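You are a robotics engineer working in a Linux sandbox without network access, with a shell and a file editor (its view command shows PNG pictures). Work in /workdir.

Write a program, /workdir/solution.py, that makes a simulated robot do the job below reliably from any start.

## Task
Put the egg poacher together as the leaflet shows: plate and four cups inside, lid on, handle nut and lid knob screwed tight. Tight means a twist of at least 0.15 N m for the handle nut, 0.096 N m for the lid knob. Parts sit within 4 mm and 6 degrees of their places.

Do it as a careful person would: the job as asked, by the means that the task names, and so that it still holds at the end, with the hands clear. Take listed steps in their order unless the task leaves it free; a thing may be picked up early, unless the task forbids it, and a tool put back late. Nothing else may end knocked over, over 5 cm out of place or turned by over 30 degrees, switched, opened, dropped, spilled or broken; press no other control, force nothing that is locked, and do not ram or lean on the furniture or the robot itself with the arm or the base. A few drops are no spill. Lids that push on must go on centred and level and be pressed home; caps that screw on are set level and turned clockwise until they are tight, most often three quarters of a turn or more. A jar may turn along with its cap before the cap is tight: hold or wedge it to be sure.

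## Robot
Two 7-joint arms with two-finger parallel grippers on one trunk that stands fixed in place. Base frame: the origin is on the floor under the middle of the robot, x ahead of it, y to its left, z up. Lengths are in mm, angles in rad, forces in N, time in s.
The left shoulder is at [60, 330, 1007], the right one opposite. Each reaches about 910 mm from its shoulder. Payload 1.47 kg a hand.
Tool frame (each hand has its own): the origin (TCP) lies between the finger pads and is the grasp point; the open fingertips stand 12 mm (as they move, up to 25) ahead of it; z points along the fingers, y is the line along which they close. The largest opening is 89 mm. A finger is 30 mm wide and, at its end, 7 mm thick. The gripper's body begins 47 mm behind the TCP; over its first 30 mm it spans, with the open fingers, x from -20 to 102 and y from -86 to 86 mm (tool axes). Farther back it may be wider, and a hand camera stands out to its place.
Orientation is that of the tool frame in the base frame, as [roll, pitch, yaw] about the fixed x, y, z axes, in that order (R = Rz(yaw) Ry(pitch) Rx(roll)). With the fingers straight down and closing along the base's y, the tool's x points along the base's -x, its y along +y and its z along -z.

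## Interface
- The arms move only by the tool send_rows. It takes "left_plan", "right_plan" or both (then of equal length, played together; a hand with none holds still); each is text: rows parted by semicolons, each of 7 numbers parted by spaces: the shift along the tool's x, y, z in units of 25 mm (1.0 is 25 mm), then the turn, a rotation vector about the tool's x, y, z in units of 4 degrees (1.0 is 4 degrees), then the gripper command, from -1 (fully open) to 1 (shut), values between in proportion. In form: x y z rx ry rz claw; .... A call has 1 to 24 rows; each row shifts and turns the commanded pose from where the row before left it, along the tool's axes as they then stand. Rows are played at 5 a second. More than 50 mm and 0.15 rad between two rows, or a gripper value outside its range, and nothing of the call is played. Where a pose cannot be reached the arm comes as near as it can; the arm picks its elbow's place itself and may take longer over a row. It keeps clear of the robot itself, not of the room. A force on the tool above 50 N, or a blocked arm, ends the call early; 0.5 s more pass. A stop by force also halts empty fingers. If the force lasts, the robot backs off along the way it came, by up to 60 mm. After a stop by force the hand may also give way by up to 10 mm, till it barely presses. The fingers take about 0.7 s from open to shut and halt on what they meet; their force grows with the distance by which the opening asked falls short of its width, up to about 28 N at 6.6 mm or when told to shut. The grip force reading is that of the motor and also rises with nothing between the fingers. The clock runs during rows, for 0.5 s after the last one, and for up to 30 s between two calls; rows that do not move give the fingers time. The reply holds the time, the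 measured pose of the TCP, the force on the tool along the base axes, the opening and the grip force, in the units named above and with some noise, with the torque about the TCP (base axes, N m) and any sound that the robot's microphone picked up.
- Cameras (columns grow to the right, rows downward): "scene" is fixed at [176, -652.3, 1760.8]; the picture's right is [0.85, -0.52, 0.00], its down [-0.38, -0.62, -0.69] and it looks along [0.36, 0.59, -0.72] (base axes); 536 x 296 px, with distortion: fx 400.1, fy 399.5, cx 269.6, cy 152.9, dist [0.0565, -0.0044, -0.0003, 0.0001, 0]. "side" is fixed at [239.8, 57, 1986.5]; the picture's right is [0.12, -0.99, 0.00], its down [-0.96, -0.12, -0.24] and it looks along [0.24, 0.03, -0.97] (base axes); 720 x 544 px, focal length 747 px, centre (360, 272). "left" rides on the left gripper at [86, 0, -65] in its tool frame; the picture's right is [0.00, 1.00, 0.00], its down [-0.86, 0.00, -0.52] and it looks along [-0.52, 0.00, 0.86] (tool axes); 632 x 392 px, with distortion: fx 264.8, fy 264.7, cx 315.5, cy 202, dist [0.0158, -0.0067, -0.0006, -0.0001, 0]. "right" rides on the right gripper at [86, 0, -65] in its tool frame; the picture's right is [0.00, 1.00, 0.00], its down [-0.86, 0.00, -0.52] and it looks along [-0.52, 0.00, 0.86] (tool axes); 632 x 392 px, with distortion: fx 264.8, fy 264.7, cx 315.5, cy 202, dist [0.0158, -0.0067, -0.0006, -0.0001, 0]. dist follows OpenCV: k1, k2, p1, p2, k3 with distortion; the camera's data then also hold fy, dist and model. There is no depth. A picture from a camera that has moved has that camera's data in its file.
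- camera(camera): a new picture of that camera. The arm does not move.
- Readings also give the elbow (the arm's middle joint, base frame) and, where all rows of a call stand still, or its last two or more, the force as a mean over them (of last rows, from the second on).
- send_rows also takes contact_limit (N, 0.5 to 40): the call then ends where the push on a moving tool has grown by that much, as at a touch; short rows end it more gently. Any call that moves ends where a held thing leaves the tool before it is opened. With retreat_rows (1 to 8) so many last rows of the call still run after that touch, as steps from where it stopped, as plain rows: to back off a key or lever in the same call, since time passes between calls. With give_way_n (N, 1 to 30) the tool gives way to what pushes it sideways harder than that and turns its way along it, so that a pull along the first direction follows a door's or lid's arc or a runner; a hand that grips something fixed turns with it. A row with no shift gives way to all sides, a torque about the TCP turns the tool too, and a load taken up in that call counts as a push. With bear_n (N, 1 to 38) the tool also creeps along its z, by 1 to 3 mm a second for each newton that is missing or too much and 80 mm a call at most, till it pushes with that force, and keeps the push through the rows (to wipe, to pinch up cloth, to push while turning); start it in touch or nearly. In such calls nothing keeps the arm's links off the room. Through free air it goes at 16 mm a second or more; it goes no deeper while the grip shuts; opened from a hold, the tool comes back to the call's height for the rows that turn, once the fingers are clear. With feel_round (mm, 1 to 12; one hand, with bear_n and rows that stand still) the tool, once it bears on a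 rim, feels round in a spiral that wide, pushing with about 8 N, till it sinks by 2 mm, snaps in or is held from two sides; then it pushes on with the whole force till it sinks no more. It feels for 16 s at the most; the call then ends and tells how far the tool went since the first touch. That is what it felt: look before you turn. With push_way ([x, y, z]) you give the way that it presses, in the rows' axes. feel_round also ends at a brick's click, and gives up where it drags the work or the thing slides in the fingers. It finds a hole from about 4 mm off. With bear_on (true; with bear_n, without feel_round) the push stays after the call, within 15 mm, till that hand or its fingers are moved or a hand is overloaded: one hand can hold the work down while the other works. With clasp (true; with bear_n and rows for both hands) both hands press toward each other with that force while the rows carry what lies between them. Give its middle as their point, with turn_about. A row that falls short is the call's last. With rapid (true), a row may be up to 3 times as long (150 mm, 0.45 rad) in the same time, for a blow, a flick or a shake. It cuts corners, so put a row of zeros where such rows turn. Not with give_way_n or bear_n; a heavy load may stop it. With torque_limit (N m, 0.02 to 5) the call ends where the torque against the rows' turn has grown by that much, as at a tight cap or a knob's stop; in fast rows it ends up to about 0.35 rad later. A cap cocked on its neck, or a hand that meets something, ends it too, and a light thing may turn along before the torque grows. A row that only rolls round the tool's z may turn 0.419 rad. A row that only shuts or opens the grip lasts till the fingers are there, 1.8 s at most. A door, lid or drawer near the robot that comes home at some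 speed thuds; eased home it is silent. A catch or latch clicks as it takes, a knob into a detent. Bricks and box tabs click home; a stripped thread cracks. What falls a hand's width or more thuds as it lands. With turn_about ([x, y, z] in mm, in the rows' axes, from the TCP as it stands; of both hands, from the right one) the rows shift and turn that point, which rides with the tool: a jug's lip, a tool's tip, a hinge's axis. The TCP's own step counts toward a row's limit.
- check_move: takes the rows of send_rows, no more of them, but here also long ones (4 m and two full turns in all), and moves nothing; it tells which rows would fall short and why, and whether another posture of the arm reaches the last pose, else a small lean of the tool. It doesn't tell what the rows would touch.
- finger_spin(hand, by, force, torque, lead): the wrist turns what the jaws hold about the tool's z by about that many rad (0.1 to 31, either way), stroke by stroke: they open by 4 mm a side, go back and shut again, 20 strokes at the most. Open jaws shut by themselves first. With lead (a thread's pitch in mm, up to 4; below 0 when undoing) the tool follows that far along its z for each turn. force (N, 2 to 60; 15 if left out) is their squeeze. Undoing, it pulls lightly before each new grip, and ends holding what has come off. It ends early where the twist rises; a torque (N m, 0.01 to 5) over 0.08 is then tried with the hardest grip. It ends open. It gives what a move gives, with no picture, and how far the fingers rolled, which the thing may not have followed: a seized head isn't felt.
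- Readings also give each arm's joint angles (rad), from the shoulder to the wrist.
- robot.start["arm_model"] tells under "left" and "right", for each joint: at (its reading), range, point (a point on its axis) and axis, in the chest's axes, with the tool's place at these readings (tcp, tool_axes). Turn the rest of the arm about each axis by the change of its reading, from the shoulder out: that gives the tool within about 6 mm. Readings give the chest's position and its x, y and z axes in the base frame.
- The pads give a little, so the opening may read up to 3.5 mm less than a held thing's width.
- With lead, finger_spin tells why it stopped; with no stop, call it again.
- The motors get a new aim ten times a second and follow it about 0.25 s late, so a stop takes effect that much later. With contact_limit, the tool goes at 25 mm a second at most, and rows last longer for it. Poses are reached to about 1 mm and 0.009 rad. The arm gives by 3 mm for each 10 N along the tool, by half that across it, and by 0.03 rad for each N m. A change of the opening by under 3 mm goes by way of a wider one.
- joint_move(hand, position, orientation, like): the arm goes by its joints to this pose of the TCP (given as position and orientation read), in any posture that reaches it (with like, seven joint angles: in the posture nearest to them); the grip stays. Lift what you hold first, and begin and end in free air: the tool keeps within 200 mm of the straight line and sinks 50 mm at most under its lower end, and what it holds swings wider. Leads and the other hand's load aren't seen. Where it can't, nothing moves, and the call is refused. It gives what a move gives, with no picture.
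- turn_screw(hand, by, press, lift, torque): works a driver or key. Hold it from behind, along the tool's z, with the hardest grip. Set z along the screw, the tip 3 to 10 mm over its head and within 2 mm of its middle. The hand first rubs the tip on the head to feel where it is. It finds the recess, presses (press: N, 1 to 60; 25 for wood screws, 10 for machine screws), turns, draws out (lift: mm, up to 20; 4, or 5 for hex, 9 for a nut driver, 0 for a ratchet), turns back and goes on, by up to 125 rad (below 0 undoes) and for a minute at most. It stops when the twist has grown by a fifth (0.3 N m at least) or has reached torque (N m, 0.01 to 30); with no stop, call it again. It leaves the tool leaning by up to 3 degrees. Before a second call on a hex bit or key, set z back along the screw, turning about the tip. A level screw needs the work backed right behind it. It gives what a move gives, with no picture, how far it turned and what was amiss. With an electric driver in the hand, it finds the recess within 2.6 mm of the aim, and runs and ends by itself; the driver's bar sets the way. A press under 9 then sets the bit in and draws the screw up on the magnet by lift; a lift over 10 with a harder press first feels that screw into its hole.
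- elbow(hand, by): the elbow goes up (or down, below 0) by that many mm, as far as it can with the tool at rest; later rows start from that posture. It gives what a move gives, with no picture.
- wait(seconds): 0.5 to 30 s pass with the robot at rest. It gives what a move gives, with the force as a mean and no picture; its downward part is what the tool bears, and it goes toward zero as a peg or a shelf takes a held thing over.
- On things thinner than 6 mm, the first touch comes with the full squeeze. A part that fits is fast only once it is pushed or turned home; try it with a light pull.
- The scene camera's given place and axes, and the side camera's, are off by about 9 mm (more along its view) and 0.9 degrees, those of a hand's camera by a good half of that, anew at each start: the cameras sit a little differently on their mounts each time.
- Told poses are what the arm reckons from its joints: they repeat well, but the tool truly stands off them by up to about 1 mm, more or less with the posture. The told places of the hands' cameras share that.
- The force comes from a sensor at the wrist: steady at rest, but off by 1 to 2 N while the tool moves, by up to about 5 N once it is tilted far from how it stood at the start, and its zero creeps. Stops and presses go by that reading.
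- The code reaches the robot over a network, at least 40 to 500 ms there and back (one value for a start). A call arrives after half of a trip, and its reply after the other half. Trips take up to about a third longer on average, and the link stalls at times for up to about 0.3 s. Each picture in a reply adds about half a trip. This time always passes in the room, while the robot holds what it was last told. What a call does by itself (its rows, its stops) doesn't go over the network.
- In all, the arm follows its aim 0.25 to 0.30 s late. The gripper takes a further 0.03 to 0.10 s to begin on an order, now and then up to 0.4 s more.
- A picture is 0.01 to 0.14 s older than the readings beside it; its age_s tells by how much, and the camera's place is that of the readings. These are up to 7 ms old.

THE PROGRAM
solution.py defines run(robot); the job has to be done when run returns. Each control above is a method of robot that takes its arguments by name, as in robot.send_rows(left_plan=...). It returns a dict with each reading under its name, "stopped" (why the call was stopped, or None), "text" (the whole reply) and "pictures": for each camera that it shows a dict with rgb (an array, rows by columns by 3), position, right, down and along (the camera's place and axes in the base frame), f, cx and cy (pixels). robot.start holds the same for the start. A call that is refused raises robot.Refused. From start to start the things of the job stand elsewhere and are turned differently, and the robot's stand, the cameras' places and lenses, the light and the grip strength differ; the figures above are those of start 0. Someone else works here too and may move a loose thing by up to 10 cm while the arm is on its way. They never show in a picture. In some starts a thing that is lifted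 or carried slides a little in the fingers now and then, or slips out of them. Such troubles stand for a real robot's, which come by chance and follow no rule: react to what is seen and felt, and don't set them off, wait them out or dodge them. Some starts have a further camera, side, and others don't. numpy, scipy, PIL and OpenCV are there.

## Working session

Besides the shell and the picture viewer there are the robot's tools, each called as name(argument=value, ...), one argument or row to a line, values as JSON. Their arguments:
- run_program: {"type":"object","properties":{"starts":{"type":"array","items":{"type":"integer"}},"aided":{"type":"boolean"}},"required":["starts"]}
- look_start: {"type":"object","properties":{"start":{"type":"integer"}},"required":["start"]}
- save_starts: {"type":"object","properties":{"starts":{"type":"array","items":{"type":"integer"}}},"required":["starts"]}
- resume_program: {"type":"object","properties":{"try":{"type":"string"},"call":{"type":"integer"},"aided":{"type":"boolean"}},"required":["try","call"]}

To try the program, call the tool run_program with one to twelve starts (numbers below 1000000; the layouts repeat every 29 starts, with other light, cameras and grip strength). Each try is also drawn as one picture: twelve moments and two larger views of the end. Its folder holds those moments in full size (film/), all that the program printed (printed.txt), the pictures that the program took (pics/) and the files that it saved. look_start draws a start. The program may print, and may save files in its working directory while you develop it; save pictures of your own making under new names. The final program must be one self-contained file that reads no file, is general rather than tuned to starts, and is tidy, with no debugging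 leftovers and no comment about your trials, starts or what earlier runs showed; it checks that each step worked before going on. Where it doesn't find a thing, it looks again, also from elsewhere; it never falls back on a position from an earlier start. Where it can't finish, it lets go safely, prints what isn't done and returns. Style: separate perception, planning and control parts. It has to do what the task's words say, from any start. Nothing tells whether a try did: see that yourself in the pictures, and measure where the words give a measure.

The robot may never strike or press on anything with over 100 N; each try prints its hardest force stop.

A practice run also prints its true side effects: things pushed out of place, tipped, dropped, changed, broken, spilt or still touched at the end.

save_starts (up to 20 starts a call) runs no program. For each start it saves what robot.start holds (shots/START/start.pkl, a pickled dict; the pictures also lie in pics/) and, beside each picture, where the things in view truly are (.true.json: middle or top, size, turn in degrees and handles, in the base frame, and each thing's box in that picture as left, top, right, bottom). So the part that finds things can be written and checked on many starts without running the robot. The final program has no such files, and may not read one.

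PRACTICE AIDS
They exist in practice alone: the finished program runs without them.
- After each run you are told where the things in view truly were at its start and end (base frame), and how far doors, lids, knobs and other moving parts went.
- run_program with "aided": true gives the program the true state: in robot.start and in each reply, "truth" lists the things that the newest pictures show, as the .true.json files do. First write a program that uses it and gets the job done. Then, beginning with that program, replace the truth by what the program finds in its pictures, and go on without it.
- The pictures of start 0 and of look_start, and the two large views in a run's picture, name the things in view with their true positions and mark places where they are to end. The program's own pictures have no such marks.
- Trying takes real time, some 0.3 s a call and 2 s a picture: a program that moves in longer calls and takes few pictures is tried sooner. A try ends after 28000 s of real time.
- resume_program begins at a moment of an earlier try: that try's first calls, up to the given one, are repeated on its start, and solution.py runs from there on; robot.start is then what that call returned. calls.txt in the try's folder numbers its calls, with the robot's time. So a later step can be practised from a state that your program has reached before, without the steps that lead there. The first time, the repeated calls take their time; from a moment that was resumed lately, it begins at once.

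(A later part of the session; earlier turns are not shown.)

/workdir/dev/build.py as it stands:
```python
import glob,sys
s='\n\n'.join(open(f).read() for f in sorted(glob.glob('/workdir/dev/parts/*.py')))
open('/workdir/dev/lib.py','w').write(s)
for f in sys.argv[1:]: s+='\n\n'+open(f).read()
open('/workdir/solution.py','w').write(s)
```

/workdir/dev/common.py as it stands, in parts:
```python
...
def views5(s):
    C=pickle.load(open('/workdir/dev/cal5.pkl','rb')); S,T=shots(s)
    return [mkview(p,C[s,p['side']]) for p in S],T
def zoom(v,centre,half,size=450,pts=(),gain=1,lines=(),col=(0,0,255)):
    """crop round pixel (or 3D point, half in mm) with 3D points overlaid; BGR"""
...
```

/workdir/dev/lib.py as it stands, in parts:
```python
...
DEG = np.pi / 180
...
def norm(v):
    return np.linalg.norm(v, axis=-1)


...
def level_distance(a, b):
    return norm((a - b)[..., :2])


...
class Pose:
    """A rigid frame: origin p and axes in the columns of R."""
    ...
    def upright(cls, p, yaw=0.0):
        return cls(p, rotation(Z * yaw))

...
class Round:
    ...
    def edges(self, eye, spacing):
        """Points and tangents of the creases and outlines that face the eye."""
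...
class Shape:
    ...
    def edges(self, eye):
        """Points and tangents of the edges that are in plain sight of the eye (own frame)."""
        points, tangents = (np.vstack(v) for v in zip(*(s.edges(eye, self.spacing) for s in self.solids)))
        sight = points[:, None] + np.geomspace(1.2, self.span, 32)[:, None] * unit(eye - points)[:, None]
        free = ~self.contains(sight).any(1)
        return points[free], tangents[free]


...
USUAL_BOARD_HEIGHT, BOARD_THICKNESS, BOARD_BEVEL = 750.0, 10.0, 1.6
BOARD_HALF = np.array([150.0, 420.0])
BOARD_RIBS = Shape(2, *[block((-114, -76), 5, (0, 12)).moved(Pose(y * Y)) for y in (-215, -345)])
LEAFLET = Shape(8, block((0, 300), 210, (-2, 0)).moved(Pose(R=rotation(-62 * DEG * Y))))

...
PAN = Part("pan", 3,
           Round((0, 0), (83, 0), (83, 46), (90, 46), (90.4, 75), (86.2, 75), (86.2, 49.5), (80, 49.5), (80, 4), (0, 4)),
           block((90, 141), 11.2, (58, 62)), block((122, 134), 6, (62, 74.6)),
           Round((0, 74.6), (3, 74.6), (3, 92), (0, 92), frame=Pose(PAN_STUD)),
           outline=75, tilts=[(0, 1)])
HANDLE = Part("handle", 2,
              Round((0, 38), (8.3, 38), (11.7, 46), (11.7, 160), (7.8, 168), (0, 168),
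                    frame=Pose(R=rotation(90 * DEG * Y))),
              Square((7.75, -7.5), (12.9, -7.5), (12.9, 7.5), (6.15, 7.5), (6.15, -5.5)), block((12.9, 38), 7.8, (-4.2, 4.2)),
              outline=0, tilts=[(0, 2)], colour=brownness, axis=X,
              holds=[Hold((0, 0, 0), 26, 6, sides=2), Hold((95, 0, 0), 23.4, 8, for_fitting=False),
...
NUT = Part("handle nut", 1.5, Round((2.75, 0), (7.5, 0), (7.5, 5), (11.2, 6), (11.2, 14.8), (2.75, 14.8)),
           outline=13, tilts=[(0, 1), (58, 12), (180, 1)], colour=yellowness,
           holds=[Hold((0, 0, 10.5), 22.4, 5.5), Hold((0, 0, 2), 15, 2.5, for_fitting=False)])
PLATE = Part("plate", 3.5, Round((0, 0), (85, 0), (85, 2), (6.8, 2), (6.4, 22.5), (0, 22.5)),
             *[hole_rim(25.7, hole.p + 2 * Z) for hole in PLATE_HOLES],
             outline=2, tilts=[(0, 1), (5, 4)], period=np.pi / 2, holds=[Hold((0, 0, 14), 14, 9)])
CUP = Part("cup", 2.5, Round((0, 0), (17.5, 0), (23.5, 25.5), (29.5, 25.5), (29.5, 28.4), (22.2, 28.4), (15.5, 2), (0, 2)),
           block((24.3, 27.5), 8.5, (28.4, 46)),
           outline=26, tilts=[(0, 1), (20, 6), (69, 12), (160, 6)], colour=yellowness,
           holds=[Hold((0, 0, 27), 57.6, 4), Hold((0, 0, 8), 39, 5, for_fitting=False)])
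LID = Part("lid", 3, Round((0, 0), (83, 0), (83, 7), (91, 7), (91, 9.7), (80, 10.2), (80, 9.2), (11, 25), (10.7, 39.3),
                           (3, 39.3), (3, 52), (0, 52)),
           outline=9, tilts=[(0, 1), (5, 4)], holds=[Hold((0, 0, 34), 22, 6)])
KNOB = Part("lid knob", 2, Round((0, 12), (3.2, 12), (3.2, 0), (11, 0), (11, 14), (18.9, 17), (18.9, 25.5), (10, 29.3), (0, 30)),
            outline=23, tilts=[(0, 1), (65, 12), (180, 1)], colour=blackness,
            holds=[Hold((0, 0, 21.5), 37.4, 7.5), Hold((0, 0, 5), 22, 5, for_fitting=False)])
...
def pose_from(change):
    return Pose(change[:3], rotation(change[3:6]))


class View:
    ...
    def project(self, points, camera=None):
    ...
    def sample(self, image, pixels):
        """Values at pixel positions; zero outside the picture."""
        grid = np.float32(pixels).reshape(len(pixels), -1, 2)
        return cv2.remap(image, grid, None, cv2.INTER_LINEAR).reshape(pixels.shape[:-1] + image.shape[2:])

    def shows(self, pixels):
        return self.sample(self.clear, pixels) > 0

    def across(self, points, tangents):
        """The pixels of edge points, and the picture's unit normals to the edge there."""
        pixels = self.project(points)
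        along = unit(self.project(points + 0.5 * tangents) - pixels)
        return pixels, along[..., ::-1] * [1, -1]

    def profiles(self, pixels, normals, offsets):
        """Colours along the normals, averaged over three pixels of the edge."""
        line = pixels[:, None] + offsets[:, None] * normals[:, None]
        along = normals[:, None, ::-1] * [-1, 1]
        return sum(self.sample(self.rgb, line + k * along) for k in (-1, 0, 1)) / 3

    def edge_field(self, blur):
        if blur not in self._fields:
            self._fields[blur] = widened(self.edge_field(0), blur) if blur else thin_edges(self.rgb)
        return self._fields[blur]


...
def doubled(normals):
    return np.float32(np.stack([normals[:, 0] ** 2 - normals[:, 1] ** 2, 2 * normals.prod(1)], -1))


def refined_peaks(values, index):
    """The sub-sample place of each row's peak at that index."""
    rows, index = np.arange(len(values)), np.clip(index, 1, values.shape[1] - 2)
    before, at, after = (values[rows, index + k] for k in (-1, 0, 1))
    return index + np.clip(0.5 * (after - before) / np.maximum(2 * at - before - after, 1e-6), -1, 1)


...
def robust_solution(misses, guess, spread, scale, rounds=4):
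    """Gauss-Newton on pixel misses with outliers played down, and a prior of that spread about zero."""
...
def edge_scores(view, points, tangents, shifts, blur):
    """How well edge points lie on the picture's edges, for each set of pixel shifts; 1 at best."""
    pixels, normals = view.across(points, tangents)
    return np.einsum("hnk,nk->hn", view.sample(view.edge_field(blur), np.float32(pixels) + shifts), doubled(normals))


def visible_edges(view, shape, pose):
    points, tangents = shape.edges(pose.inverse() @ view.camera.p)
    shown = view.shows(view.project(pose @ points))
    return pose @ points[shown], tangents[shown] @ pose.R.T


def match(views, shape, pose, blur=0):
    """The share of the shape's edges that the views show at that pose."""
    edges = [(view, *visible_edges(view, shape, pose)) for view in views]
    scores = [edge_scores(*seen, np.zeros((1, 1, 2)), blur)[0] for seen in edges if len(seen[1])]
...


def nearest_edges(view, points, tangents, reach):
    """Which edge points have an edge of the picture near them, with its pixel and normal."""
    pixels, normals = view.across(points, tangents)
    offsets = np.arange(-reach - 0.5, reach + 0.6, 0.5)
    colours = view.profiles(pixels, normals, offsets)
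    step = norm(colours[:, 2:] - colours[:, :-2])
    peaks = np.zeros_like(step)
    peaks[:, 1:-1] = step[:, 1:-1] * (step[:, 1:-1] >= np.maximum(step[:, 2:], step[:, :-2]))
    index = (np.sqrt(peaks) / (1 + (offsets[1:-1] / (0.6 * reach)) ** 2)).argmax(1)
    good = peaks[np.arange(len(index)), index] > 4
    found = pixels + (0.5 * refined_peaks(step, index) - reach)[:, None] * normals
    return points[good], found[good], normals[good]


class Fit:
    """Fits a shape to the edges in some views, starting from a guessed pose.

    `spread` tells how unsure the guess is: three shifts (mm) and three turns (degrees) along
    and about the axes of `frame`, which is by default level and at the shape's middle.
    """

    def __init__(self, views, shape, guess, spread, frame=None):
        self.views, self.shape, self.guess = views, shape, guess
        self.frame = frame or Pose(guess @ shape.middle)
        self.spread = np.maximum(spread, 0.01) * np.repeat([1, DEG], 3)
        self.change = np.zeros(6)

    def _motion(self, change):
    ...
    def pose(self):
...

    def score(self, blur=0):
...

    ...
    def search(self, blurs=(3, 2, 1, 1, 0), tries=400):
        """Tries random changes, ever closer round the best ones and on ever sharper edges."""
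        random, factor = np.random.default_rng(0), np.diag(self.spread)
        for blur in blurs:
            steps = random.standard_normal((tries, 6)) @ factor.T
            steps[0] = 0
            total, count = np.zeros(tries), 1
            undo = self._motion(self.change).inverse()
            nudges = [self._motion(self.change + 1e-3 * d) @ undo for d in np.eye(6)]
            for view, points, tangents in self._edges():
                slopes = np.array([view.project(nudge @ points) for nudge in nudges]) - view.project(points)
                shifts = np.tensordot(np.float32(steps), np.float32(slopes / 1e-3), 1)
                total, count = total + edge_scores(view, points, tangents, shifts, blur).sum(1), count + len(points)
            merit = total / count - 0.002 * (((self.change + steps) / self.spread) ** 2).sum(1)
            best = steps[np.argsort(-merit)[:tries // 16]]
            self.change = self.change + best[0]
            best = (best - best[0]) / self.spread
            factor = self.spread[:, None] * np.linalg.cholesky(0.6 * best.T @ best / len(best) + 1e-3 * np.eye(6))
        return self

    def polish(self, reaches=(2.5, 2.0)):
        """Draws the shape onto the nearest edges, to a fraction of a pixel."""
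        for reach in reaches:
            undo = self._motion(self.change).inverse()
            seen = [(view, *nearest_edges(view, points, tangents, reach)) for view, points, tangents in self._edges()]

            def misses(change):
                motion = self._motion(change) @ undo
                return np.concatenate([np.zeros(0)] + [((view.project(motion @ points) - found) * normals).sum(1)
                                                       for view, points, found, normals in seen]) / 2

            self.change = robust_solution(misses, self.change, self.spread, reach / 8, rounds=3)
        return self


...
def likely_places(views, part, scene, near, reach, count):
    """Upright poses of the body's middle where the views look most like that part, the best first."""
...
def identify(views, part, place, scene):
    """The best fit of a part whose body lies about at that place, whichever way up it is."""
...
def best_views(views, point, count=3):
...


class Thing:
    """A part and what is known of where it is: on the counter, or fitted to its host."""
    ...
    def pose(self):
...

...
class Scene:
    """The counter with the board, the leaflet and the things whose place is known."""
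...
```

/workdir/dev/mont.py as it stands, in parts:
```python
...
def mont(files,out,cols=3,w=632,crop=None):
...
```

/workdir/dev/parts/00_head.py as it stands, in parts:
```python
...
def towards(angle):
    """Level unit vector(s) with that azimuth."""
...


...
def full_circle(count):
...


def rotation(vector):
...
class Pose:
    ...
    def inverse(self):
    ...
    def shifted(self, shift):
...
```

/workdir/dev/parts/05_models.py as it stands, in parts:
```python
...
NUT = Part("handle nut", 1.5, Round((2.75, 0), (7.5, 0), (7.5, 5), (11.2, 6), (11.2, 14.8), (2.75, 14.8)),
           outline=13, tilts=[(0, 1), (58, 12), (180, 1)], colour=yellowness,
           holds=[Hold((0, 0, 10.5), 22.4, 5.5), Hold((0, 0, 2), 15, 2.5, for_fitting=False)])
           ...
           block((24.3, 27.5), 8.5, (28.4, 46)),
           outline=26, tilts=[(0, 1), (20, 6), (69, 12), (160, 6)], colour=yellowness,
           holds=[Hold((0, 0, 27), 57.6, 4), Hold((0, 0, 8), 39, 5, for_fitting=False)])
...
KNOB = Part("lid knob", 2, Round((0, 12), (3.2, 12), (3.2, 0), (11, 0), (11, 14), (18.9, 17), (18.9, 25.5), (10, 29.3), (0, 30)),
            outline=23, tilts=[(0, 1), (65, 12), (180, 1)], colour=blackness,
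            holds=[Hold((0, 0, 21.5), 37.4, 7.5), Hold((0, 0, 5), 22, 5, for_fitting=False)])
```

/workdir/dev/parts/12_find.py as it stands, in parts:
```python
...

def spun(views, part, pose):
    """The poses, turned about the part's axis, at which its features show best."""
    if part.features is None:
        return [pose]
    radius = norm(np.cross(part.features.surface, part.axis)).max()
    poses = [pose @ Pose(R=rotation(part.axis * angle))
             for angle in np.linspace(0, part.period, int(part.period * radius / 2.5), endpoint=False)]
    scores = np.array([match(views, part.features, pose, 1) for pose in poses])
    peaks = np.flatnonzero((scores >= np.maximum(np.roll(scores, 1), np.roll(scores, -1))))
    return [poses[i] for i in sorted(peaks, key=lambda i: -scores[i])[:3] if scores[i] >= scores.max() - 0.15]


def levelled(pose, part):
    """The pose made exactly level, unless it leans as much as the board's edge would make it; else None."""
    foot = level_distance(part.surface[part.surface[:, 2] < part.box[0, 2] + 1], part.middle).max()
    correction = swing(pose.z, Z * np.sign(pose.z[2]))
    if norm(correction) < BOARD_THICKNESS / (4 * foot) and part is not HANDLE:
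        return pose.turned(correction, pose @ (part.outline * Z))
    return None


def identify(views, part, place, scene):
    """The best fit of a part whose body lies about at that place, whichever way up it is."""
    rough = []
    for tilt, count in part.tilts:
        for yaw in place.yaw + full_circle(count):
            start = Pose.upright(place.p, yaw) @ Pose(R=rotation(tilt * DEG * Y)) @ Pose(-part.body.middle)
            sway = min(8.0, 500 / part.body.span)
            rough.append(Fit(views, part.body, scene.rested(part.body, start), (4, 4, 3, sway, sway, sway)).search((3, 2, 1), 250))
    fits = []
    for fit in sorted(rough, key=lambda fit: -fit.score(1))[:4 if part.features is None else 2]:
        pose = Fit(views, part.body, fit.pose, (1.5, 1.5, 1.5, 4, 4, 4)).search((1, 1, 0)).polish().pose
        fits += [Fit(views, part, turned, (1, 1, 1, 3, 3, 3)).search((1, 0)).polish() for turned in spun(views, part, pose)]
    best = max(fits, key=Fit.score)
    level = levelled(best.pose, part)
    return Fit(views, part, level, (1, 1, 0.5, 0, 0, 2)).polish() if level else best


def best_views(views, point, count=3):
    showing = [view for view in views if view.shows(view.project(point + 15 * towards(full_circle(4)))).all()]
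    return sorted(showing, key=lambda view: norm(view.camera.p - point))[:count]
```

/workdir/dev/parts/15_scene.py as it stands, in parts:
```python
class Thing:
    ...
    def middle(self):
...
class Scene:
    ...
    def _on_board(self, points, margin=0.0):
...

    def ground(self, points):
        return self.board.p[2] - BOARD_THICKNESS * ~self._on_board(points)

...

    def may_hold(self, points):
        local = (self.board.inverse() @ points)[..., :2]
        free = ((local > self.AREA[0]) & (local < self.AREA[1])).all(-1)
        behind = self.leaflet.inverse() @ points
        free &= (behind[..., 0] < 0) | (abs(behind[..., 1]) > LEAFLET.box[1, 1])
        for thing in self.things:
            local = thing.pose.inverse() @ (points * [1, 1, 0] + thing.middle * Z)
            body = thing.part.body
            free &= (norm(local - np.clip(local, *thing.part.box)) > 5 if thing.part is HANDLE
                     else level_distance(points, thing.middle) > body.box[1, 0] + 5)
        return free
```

View /tmp/m.png

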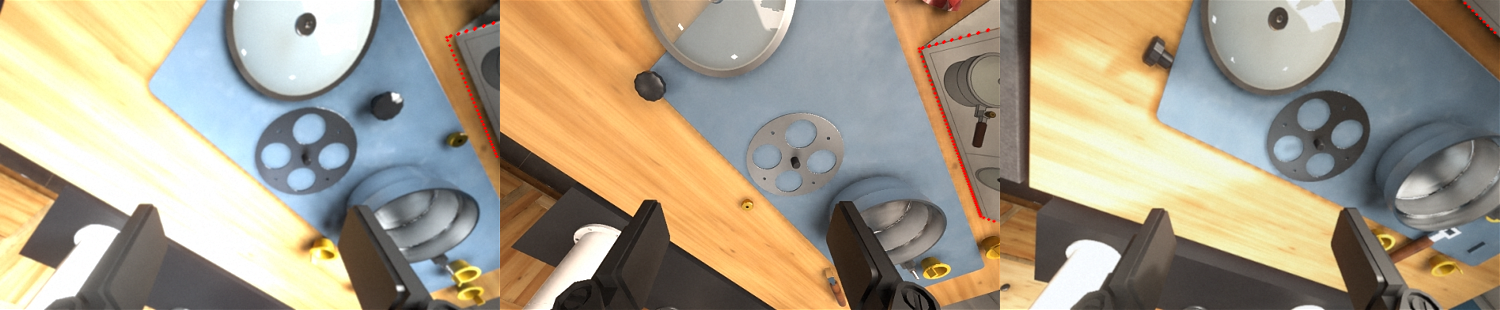

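```bash
cd /workdir/dev; export OMP_NUM_THREADS=1 OPENBLAS_NUM_THREADS=1; sed -i 's/rotation(-62 \* DEG/rotation(-60 * DEG/' parts/05_models.py; cat >> parts/12_find.py <<'EOF'


def find_leaflet(views, board):
    """The leaflet's stand, searched for along the back of the board."""
    starts = [board @ Pose((BOARD_HALF[0] + x, y, -BOARD_THICKNESS)) for x in range(0, 80, 15) for y in range(-120, 121, 15)]
    starts.sort(key=lambda pose: -match(views, LEAFLET, pose, 3))
    return max((Fit(views, LEAFLET, pose, (6, 6, 1, 0, 1, 1)).search().polish() for pose in starts[:4]), key=Fit.score)
EOF
python3 build.py; cat > t_det.py <<'EOF'
import sys,time
from lib import *; from common import *; from mont import mont
NAMES={PAN:'poacher pan',HANDLE:'pan handle',NUT:'handle nut',PLATE:'cup plate',CUP:'egg cup',LID:'poacher lid',KNOB:'lid knob'}
for s in map(int,sys.argv[1:]):
    t0=time.time(); A,T=views5(s); V=[v for v in A if isinstance(v.tag,str)]; b=[np.array(t['centre']) for t in T if 'board' in t['name']][0]
    sc=Scene(Pose(b-Z)); f=find_leaflet(V[:2],sc.board); sc.leaflet=f.pose; o=f'{s} leaf {f.score():.2f} {(f.pose.p-b)[:2].round()}'
    for part in (PAN,PLATE,LID,CUP,HANDLE,KNOB,NUT):
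        n=4 if part is CUP else 1; TT=[t for t in T if t['name']==NAMES[part]]
        P=likely_places(V,part,sc,b-45*X,np.array([355,590,0]),n+1)
        o+=f'\n   {part.name[:6]:6s} next {P[-1][0]:.2f}'
        for sal,pl in P[:n]:
            t=min(TT,key=lambda t:level_distance(pl.p,np.array(t['centre'])))
            f=identify(best_views(V,pl.p+765*Z),part,pl,sc); th=Thing(part); th.pose=f.pose; sc.things.append(th)
            vs=[v for v in A if not isinstance(v.tag,str) and norm(v.tag[1]-t['centre'])<1]
            g=identify(vs,part,Pose.upright(th.middle,f.pose.yaw),sc) if vs else f
            e1,e2=(norm(h.pose@part.middle-t['centre']) for h in (f,g))
            o+=f' | {sal:.2f} {f.score():.2f} e{e1:.0f} t{f.pose.tilt/DEG:.0f} > {g.score():.2f} e{e2:.0f} t{g.pose.tilt/DEG:.0f}/{t["tilt"]}'+' !!!'*bool(e2>4 or abs(g.pose.tilt/DEG-t['tilt'])>6)
    print(o,'%.0fs'%(time.time()-t0),flush=True)
EOF
python3 t_det.py 1 2 3 4 18 > /tmp/a.txt 2>&1 & python3 t_det.py 19 20 25 26 28 > /tmp/b.txt 2>&1; wait; cat /tmp/a.txt /tmp/b.txt
```

```text
1 leaf 0.66 [179. -15.]
   pan    next 0.15 | 0.44 0.42 e2 t0 > 0.42 e2 t0/0
   plate  next 0.19 | 0.40 0.57 e2 t0 > 0.65 e3 t0/0
   lid    next 0.14 | 0.52 0.48 e2 t0 > 0.66 e3 t0/0
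   cup    next 0.25 | 1.14 0.65 e1 t0 > 0.58 e1 t0/0 | 1.13 0.68 e1 t0 > 0.65 e1 t0/0 | 1.06 0.61 e1 t0 > 0.70 e1 t0/0 | 0.97 0.62 e1 t0 > 0.61 e1 t0/0
   handle next 0.42 | 0.84 0.38 e2 t158 > 0.44 e0 t155/155
   lid kn next 0.38 | 0.79 0.60 e3 t0 > 0.52 e3 t0/0
   handle next 0.25 | 0.80 0.47 e5 t0 > 0.51 e2 t0/0 20s
2 leaf 0.52 [169.  10.]
   pan    next 0.20 | 0.40 0.35 e2 t0 > 0.35 e2 t0/0
   plate  next 0.14 | 0.44 0.57 e3 t0 > 0.57 e3 t0/0
   lid    next 0.15 | 0.41 0.50 e2 t0 > 0.44 e4 t0/0
   cup    next 0.25 | 1.31 0.62 e2 t0 > 0.58 e2 t0/0 | 1.20 0.57 e1 t0 > 0.55 e1 t0/0 | 0.96 0.59 e3 t0 > 0.54 e2 t0/0 | 0.43 0.23 e14 t165 > 0.50 e2 t69/69
   handle next 0.51 | 0.92 0.36 e1 t0 > 0.44 e1 t2/0
   lid kn next 0.36 | 0.86 0.62 e7 t45 > 0.57 e2 t0/0
   handle next 0.34 | 0.45 0.26 e3 t53 > 0.30 e2 t35/58 !!! 22s
3 leaf 0.51 [177. -33.]
   pan    next 0.15 | 0.41 0.42 e43 t0 > 0.42 e43 t0/0 !!!
   plate  next 0.17 | 0.57 0.76 e2 t0 > 0.75 e3 t0/0
   lid    next 0.20 | 0.48 0.46 e7 t4 > 0.47 e7 t3/0 !!!
   cup    next 0.25 | 1.02 0.56 e1 t0 > 0.57 e1 t0/0 | 0.98 0.58 e1 t0 > 0.53 e1 t0/0 | 0.75 0.47 e1 t0 > 0.53 e1 t0/0 | 0.54 0.45 e2 t18 > 0.48 e1 t17/18
   handle next 0.41 | 0.74 0.37 e2 t2 > 0.42 e1 t5/0
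   lid kn next 0.47 | 0.78 0.47 e1 t0 > 0.55 e2 t0/0
   handle next 0.28 | 0.64 0.45 e3 t50 > 0.67 e2 t0/0 20s
4 leaf 0.54 [188.   0.]
   pan    next 0.17 | 0.41 0.38 e38 t0 > 0.38 e38 t0/0 !!!
   plate  next 0.20 | 0.45 0.65 e2 t5 > 0.68 e1 t5/5
   lid    next 0.17 | 0.46 0.60 e2 t0 > 0.60 e2 t0/0
   cup    next 0.23 | 1.24 0.57 e1 t0 > 0.62 e0 t0/0 | 1.17 0.54 e1 t0 > 0.58 e1 t0/0 | 1.04 0.69 e1 t0 > 0.63 e1 t0/0 | 1.03 0.64 e1 t0 > 0.59 e0 t0/0
   handle next 0.42 | 0.78 0.40 e1 t0 > 0.45 e0 t1/0
   lid kn next 0.32 | 0.81 0.59 e2 t0 > 0.47 e2 t0/0
   handle next 0.25 | 0.38 0.33 e25 t61 > 0.29 e22 t67/58 !!! 22s
18 leaf 0.55 [178.  -0.]
   pan    next 0.14 | 0.44 0.43 e47 t0 > 0.43 e47 t0/0 !!!
   plate  next 0.18 | 0.58 0.72 e1 t0 > 0.71 e1 t0/0
   lid    next 0.17 | 0.56 0.52 e3 t0 > 0.46 e5 t3/0 !!!
   cup    next 0.24 | 1.28 0.53 e1 t0 > 0.59 e1 t0/0 | 1.15 0.61 e1 t0 > 0.60 e1 t0/0 | 1.13 0.54 e2 t0 > 0.59 e1 t0/0 | 0.92 0.57 e3 t0 > 0.58 e1 t0/0
   handle next 0.35 | 0.78 0.34 e1 t18 > 0.38 e0 t18/17
   lid kn next 0.38 | 0.99 0.55 e2 t180 > 0.46 e2 t180/180
   handle next 0.27 | 0.79 0.59 e1 t0 > 0.55 e1 t0/0 26s
19 leaf 0.58 [178.  -2.]
   pan    next 0.16 | 0.41 0.41 e44 t0 > 0.41 e44 t0/0 !!!
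   plate  next 0.17 | 0.39 0.55 e2 t0 > 0.63 e2 t0/0
   lid    next 0.15 | 0.37 0.61 e3 t0 > 0.67 e2 t0/0
   cup    next 0.23 | 1.15 0.68 e1 t0 > 0.62 e1 t0/0 | 1.14 0.63 e1 t0 > 0.57 e1 t0/0 | 1.07 0.55 e3 t0 > 0.60 e1 t0/0 | 1.04 0.69 e1 t0 > 0.60 e1 t0/0
   handle next 0.46 | 0.82 0.37 e2 t88 > 0.39 e2 t93/90
   lid kn next 0.33 | 0.68 0.61 e2 t0 > 0.51 e2 t0/0
   handle next 0.26 | 0.88 0.49 e3 t0 > 0.48 e3 t0/0 21s
20 leaf 0.56 [187.  -8.]
   pan    next 0.14 | 0.45 0.39 e1 t0 > 0.39 e1 t0/0
   plate  next 0.18 | 0.48 0.67 e1 t5 > 0.72 e1 t5/5
   lid    next 0.16 | 0.55 0.63 e1 t0 > 0.69 e2 t0/0
   cup    next 0.34 | 1.24 0.52 e1 t0 > 0.52 e1 t0/0 | 1.04 0.56 e2 t0 > 0.65 e1 t0/0 | 1.03 0.57 e2 t0 > 0.60 e1 t0/0 | 0.53 0.27 e18 t180 > 0.50 e1 t70/69
   handle next 0.42 | 0.89 0.45 e1 t0 > 0.49 e1 t2/0
   lid kn next 0.33 | 0.85 0.59 e2 t0 > 0.53 e2 t0/0
   handle next 0.27 | 0.70 0.64 e2 t0 > 0.77 e3 t0/0 21s
25 leaf 0.57 [186.  -1.]
   pan    next 0.13 | 0.44 0.43 e30 t0 > 0.43 e30 t0/0 !!!
   plate  next 0.21 | 0.54 0.71 e2 t5 > 0.70 e2 t5/4
   lid    next 0.15 | 0.50 0.63 e2 t4 > 0.57 e2 t4/4
   cup    next 0.20 | 1.11 0.60 e2 t0 > 0.59 e1 t0/0 | 1.06 0.59 e2 t0 > 0.58 e2 t0/0 | 0.97 0.58 e2 t0 > 0.56 e2 t0/0 | 0.90 0.54 e1 t17 > 0.55 e1 t18/18
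   handle next 0.42 | 0.75 0.33 e2 t24 > 0.47 e1 t27/27
   lid kn next 0.39 | 0.91 0.55 e2 t0 > 0.57 e2 t0/0
   handle next 0.32 | 0.86 0.56 e2 t0 > 0.56 e2 t0/0 20s
26 leaf 0.67 [181.   0.]
   pan    next 0.17 | 0.36 0.34 e3 t0 > 0.34 e3 t0/0
   plate  next 0.17 | 0.56 0.74 e4 t0 > 0.64 e3 t0/0
   lid    next 0.16 | 0.50 0.46 e4 t2 > 0.41 e6 t4/0 !!!
   cup    next 0.21 | 1.03 0.59 e1 t0 > 0.61 e2 t0/0 | 1.02 0.54 e1 t0 > 0.59 e1 t0/0 | 0.99 0.63 e1 t0 > 0.64 e1 t0/0 | 0.95 0.57 e3 t0 > 0.60 e2 t0/0
   handle next 0.35 | 0.82 0.39 e1 t25 > 0.46 e2 t23/23
   lid kn next 0.29 | 0.50 0.32 e2 t56 > 0.24 e6 t57/65 !!!
   handle next 0.25 | 0.77 0.64 e2 t0 > 0.57 e1 t0/0 22s
28 leaf 0.68 [174. -15.]
   pan    next 0.16 | 0.42 0.39 e41 t0 > 0.39 e41 t0/0 !!!
   plate  next 0.18 | 0.55 0.77 e2 t5 > 0.74 e2 t5/5
   lid    next 0.15 | 0.49 0.60 e2 t0 > 0.53 e4 t2/0
   cup    next 0.23 | 1.38 0.58 e1 t0 > 0.64 e1 t0/0 | 1.18 0.56 e1 t0 > 0.58 e1 t0/0 | 1.17 0.64 e1 t0 > 0.64 e1 t0/0 | 1.15 0.66 e1 t0 > 0.64 e1 t0/0
   handle next 0.47 | 0.80 0.42 e2 t5 > 0.46 e1 t2/0
   lid kn next 0.34 | 0.61 0.57 e9 t48 > 0.55 e12 t14/180 !!!
   handle next 0.37 | 0.90 0.53 e0 t0 > 0.63 e1 t0/0 26s
```

```bash
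cd /workdir/dev; export OMP_NUM_THREADS=1 OPENBLAS_NUM_THREADS=1
cat > t_small.py <<'EOF'
from lib import *; from common import *; from mont import mont
ims=[]
for s,n,part in ((2,'handle nut',NUT),(4,'handle nut',NUT),(26,'lid knob',KNOB),(28,'lid knob',KNOB),(3,'poacher lid',LID)):
    A,T=views5(s); b=[np.array(t['centre']) for t in T if 'board' in t['name']][0]; sc=Scene(Pose(b-Z)); t=[t for t in T if t['name']==n][0]; c=np.array(t['centre'])
    vs=[v for v in A if not isinstance(v.tag,str) and norm(v.tag[1]-c)<1]
    f=identify(vs,part,Pose(c),sc); print(s,f.score(),f.pose.tilt/DEG,f.pose@part.middle-c)
    for v in vs[:2]:
        for pts in ((),visible_edges(v,part,f.pose)[0]): ims.append(zoom(v,c,part.span*.55,270,pts=pts,gain=1.5))
mont([ims[4*j+i] for i in range(4) for j in range(5)],'/tmp/m.png',5,270)
EOF
python3 t_small.py
```

```text
2 0.32108375 43.71217342537961 [-1.04  1.95 -1.01]
4 0.32365492 54.66156072619571 [ 0.66 -0.54 -0.55]
26 0.25165868 48.30300859043526 [-12.18   5.25  -4.61]
28 0.5692743 4.436338000413295e-06 [  0.31  -2.06 -12.96]
3 0.46605906 3.370678523405264 [1.64 4.95 5.02]
```

View /tmp/m.png

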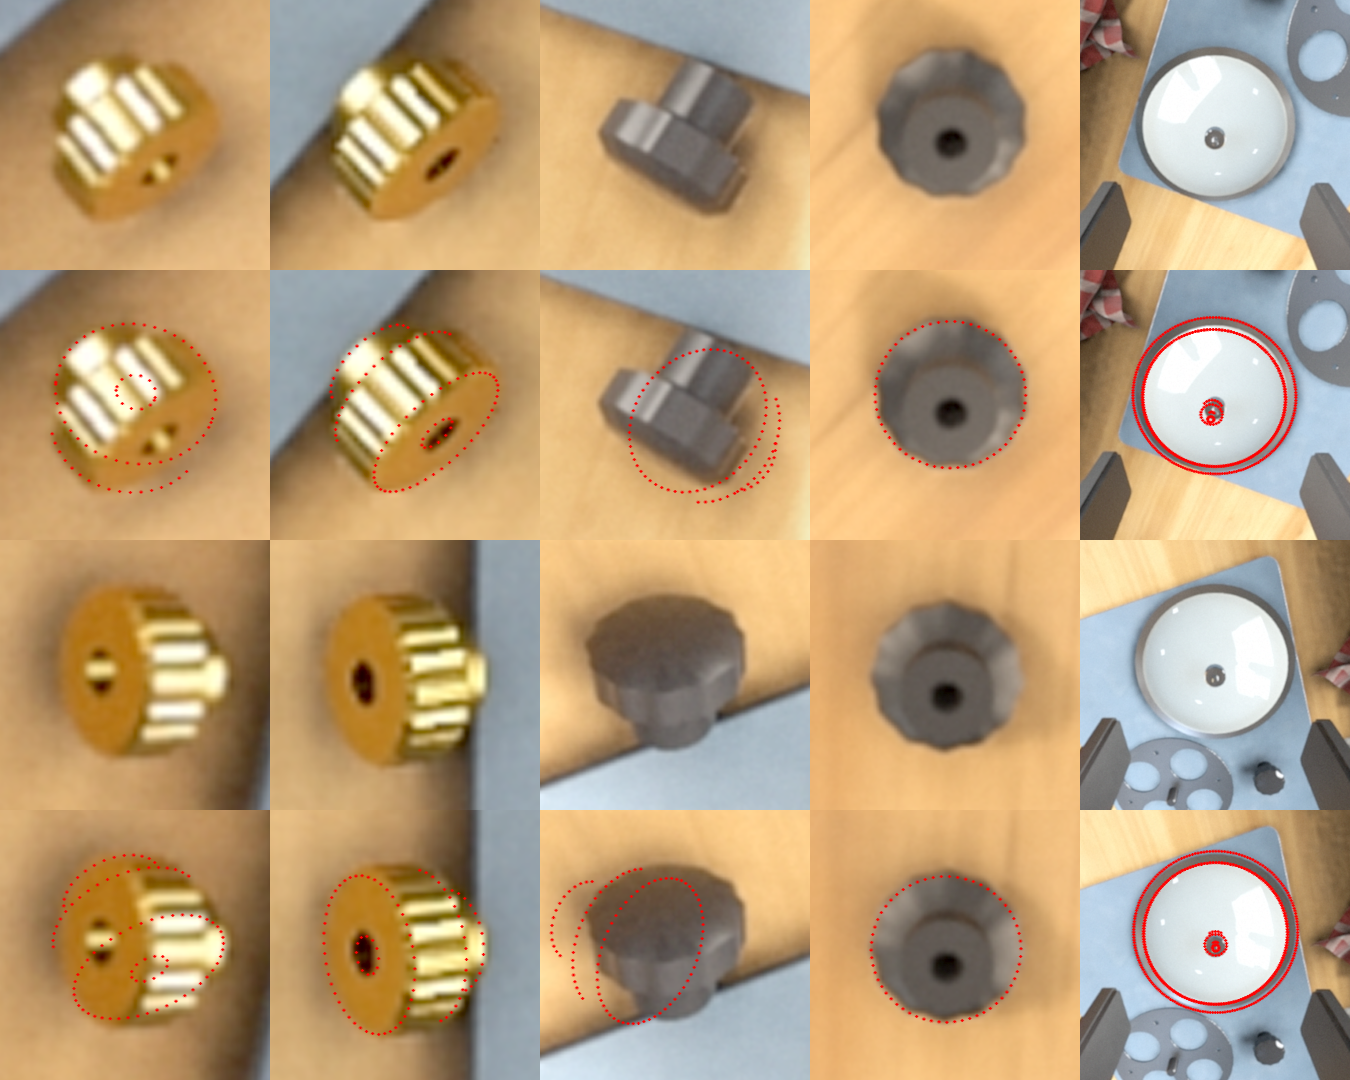

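```bash
cd /workdir/dev; export OMP_NUM_THREADS=1 OPENBLAS_NUM_THREADS=1; cat > parts/11_fit.py <<'EOF'
CHANCE_MATCH = 0.12


def edge_scores(view, points, tangents, shifts, blur):
    """How well edge points lie on the picture's edges, for each set of pixel shifts; 1 at best."""
    pixels, normals = view.across(points, tangents)
    return np.einsum("hnk,nk->hn", view.sample(view.edge_field(blur), np.float32(pixels) + shifts), doubled(normals))


def visible_edges(views, shape, pose):
    """For each view that shows some of the shape's edges: the view, their points and their tangents."""
    for view in views:
        points, tangents = shape.edges(pose.inverse() @ view.camera.p)
        shown = view.shows(view.project(pose @ points)) if len(points) else []
        if sum(shown) > 3:
            yield view, pose @ points[shown], tangents[shown] @ pose.R.T


def match(views, shape, pose, blur=0):
    """The share of the shape's edge points that the views show at that pose, and how many there are."""
    scores = [edge_scores(*seen, np.zeros((1, 1, 2)), blur)[0] for seen in visible_edges(views, shape, pose)]
    count = sum(len(s) for s in scores) + 10
    return sum(s.sum() for s in scores) / count, count


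def nearest_edges(view, points, tangents, reach):
    """Which edge points have an edge of the picture near them, with its pixel and normal."""
    pixels, normals = view.across(points, tangents)
    offsets = np.arange(-reach - 0.5, reach + 0.6, 0.5)
    colours = view.profiles(pixels, normals, offsets)
    step = norm(colours[:, 2:] - colours[:, :-2])
    peaks = np.zeros_like(step)
    peaks[:, 1:-1] = step[:, 1:-1] * (step[:, 1:-1] >= np.maximum(step[:, 2:], step[:, :-2]))
    index = (np.sqrt(peaks) / (1 + (offsets[1:-1] / (0.6 * reach)) ** 2)).argmax(1)
    good = peaks[np.arange(len(index)), index] > 4
    found = pixels + (0.5 * refined_peaks(step, index) - reach)[:, None] * normals
    return points[good], found[good], normals[good]


class Fit:
    """Fits a shape to the edges in some views, starting from a guessed pose.

    `spread` tells how unsure the guess is: three shifts (mm) and three turns (degrees) along
    and about the axes of `frame`, which is by default level and at the shape's middle.
    """

    def __init__(self, views, shape, guess, spread, frame=None):
        self.views, self.shape, self.guess = views, shape, guess
        self.frame = frame or Pose(guess @ shape.middle)
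        self.spread = np.maximum(spread, 0.01) * np.repeat([1, DEG], 3)
        self.change = np.zeros(6)
        self.score, self.count = 0.0, 0

    def _motion(self, change):
        return self.frame @ pose_from(change) @ self.frame.inverse()

    @property
    def pose(self):
        return self._motion(self.change) @ self.guess

    @property
    def evidence(self):
        """How many more edge points are matched than by chance."""
        return (self.score - CHANCE_MATCH) * self.count

    def _take_best(self, steps, blur):
        """Makes the best of these changes, and gives them all, ranked."""
        total, self.count = np.zeros(len(steps)), 10
        undo = self._motion(self.change).inverse()
        nudges = [self._motion(self.change + 1e-3 * d) @ undo for d in np.eye(6)]
        for view, points, tangents in visible_edges(self.views, self.shape, self.pose):
            slopes = np.array([view.project(nudge @ points) for nudge in nudges]) - view.project(points)
            shifts = np.tensordot(np.float32(steps), np.float32(slopes / 1e-3), 1)
            total += edge_scores(view, points, tangents, shifts, blur).sum(1)
            self.count += len(points)
        order = np.argsort(0.002 * (((self.change + steps) / self.spread) ** 2).sum(1) - total / self.count)
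        self.change, self.score = self.change + steps[order[0]], total[order[0]] / self.count
        return steps[order]

    def scan(self, axes=(0, 1), blur=1, count=25):
        """Tries a lattice of changes in those components, out to twice their spread."""
        steps = np.zeros((count ** len(axes), 6))
        steps[:, axes] = list(itertools.product(np.linspace(-2, 2, count), repeat=len(axes)))
        self._take_best(steps * self.spread, blur)
        return self

    def search(self, blurs=(2, 1, 1, 0), tries=400):
        """Tries random changes, ever closer round the best ones and on ever sharper edges."""
        random, factor = np.random.default_rng(0), np.diag(self.spread)
        for blur in blurs:
            steps = random.standard_normal((tries, 6)) @ factor.T
            steps[0] = 0
            best = self._take_best(steps, blur)[:tries // 16]
            best = (best - best[0]) / self.spread
            factor = self.spread[:, None] * np.linalg.cholesky(0.6 * best.T @ best / len(best) + 1e-3 * np.eye(6))
        return self

    def polish(self, reaches=(2.5, 2.0)):
        """Draws the shape onto the nearest edges, to a fraction of a pixel."""
        for reach in reaches:
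            undo = self._motion(self.change).inverse()
            seen = [(view, *nearest_edges(view, points, tangents, reach))
                    for view, points, tangents in visible_edges(self.views, self.shape, self.pose)]

            def misses(change):
                motion = self._motion(change) @ undo
                return np.concatenate([np.zeros(0)] + [((view.project(motion @ points) - found) * normals).sum(1)
                                                       for view, points, found, normals in seen]) / 2

            self.change = robust_solution(misses, self.change, self.spread, reach / 8, rounds=3)
        self.score, self.count = match(self.views, self.shape, self.pose)
        return self
EOF
python3 - <<'EOF'
s=open('parts/12_find.py').read()
a=s.index('def spun'); b=s.index('def best_views')
s=s[:a]+'''def spun(views, part, pose):
    """The poses, turned about the part's axis, at which its features show best."""
    if part.features is None:
        return [pose]
    radius = norm(np.cross(part.features.surface, part.axis)).max()
    poses = [pose @ Pose(R=rotation(part.axis * angle))
             for angle in np.linspace(0, part.period, int(part.period * radius / 2.5), endpoint=False)]
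    scores = np.array([(score - CHANCE_MATCH) * count for score, count in (match(views, part.features, p, 1) for p in poses)])
    peaks = np.flatnonzero((scores >= np.maximum(np.roll(scores, 1), np.roll(scores, -1))))
    return [poses[i] for i in sorted(peaks, key=lambda i: -scores[i])[:3] if scores[i] >= scores.max() - 0.4 * np.ptp(scores)]


def resting_fits(views, part, place, scene):
    """For each way that the part's body may lie near that place: whether it is level, and its best shift."""
    ring = place.p + part.body.span / 2 * np.vstack([towards(full_circle(8)), 0 * X])
    for height, (tilt, count) in itertools.product(np.unique(scene.support(ring)), part.tilts):
        turns = (full_circle(count)[:, None] + np.array([-4, -2, 0, 2, 4] if part is HANDLE else [0]) * DEG).ravel()
        for turn in turns:
            start = Pose.upright(place.p, place.yaw + turn) @ Pose(R=rotation(tilt * DEG * Y)) @ Pose(-part.body.middle)
            start = start.shifted((height - (start @ part.body.surface)[:, 2].min()) * Z)
            yield count == 1, Fit(views, part.body, start, (8, 8, 0, 0, 0, 0)).scan()


def identify(views, part, place, scene):
    """The best fit of a part whose body lies about at that place, whichever way up it is."""
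    rough = sorted(resting_fits(views, part, place, scene), key=lambda entry: -entry[1].evidence)
    sway, fits = min(5.0, 250 / part.body.span), []
    for level, fit in rough[:3] + [entry for entry in rough[3:] if entry[0]][:1]:
        spread = np.array([1.2, 1.2, 0.3, 0, 0, sway] if level else [1.2, 1.2, 1.2, sway, sway, sway])
        pose = Fit(views, part.body, fit.pose, spread).search().polish().pose
        for turned in spun(views, part, pose):
            turns = np.maximum(spread[3:] / 2, 3 * abs(turned.R @ part.axis))
            fit = Fit(views, part, turned, np.r_[spread[:3] / 2, turns], Pose(pose @ part.body.middle)).polish()
            fits.append((fit.evidence * scene.plausibility(part, fit.pose) * (1.12 if level else 1), fit))
    return max(fits, key=lambda entry: entry[0])[1]


'''+s[b:]
s=s.replace("-match(views, LEAFLET, pose, 3))","-match(views, LEAFLET, pose, 3)[0])").replace("(6, 6, 1, 0, 1, 1)).search().polish() for pose in starts[:4]), key=Fit.score)","(6, 6, 0, 0, 0, 0.5)).search((3, 2, 1, 0)) for pose in starts[:4]),\n               key=lambda fit: fit.score)")
open('parts/12_find.py','w').write(s)
s=open('parts/15_scene.py').read()
a=s.index('    def ground'); b=s.index('    def may_hold')
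s=s[:a]+'''    def ground(self, points, margin=0.0):
        return self.board.p[2] - BOARD_THICKNESS * ~self._on_board(points, margin)

    def support(self, points, margin=0.0):
        return self.ground(points, margin)

    def plausibility(self, part, pose):
        """1 for a part that would lie still like that; less if it would topple, float or be sunk in."""
        points = pose @ part.surface
        gaps = points[:, 2] - self.support(points, 4)
        off = max(gaps.min(), (self.support(points, -4) - points[:, 2]).max(), 0)
        feet = cv2.convexHull(np.float32(points[gaps < max(gaps.min(), 0) + 2.5, :2]))
        steady = cv2.pointPolygonTest(feet, (pose @ part.body.middle)[:2], True) > -6
        return (1 if steady else 0.75) * (0.6 + 0.4 / (1 + (off / 3) ** 2))

'''+s[b:]
open('parts/15_scene.py','w').write(s)
s=open('parts/05_models.py').read()
s=s.replace("(58, 12)","(58, 20)").replace("(65, 12)","(65, 24)").replace("(20, 6), (69, 12), (160, 6)","(20, 12), (69, 30), (162, 12)").replace("(5, 4)","(4.5, 8)")
open('parts/05_models.py','w').write(s)
s=open('t_det.py').read()
s=s.replace('.score()','.score').replace("V[:2],sc.board","V,sc.board").replace("best_views(V,pl.p+765*Z)","best_views(V,pl.p+765*Z,6 if part is PAN else 3)")
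s=s.replace("o+=f'\\n   {part.name[:6]:6s} next {P[-1][0]:.2f}'","")
s=s.replace("""            o+=f' | {sal""","""            o+=f' {g.score:.2f}'
            if e2>3.6 or abs(g.pose.tilt/DEG-t['tilt'])>2.5: o+=f' [{part.name} {sal""").replace("""'+' !!!'*bool(e2>4 or abs(g.pose.tilt/DEG-t['tilt'])>6)""","]'")
open('t_det.py','w').write(s)
EOF
python3 build.py; python3 t_det.py 1 2 3 4 18 > /tmp/a.txt 2>&1 & python3 t_det.py 19 20 25 26 28 > /tmp/b.txt 2>&1; wait; cat /tmp/a.txt /tmp/b.txt
```

```text
1 leaf 0.57 [179. -15.] 0.41 0.62 0.64 0.58 0.65 0.70 0.61 0.44 0.46 0.50 30s
2 leaf 0.45 [170.  10.] 0.33 0.55 0.43 0.57 0.54 0.53 0.49 0.11 [handle 0.92 0.20 e8 t173 > 0.11 e11 t107/0] 0.57 0.29 [handle nut 0.45 0.26 e3 t57 > 0.29 e2 t52/58] 37s
3 leaf 0.48 [178. -33.] 0.43 0.71 0.47 [lid 0.48 0.38 e3 t0 > 0.47 e8 t4/0] 0.56 0.53 0.53 0.48 0.17 [handle 0.74 0.17 e9 t165 > 0.17 e9 t96/0] 0.54 0.65 35s
4 leaf 0.47 [183.  -0.] 0.39 0.68 0.59 0.62 0.56 0.63 0.59 0.44 0.47 0.24 [handle nut 0.38 0.26 e23 t60 > 0.24 e3 t53/58] 37s
18 leaf 0.51 [183.   0.] 0.41 0.69 0.39 0.59 0.60 0.59 0.57 0.38 0.45 0.55 40s
19 leaf 0.53 [175.  -3.] 0.39 0.64 0.66 0.61 0.57 0.59 0.58 0.37 0.51 0.48 30s
20 leaf 0.47 [183.   0.] 0.40 0.72 0.69 0.52 0.65 0.57 0.49 0.48 0.48 0.77 35s
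25 leaf 0.48 [180.   3.] 0.42 0.69 0.56 0.59 0.54 0.56 0.55 0.48 0.57 0.57 33s
26 leaf 0.58 [182.   0.] 0.32 0.59 0.34 0.60 0.59 0.64 0.58 0.21 [handle 0.82 0.04 e51 t39 > 0.21 e9 t10/23] 0.28 0.57 39s
28 leaf 0.63 [175. -16.] 0.36 0.74 0.55 0.64 0.58 0.64 0.64 0.47 0.53 0.62 48s
```

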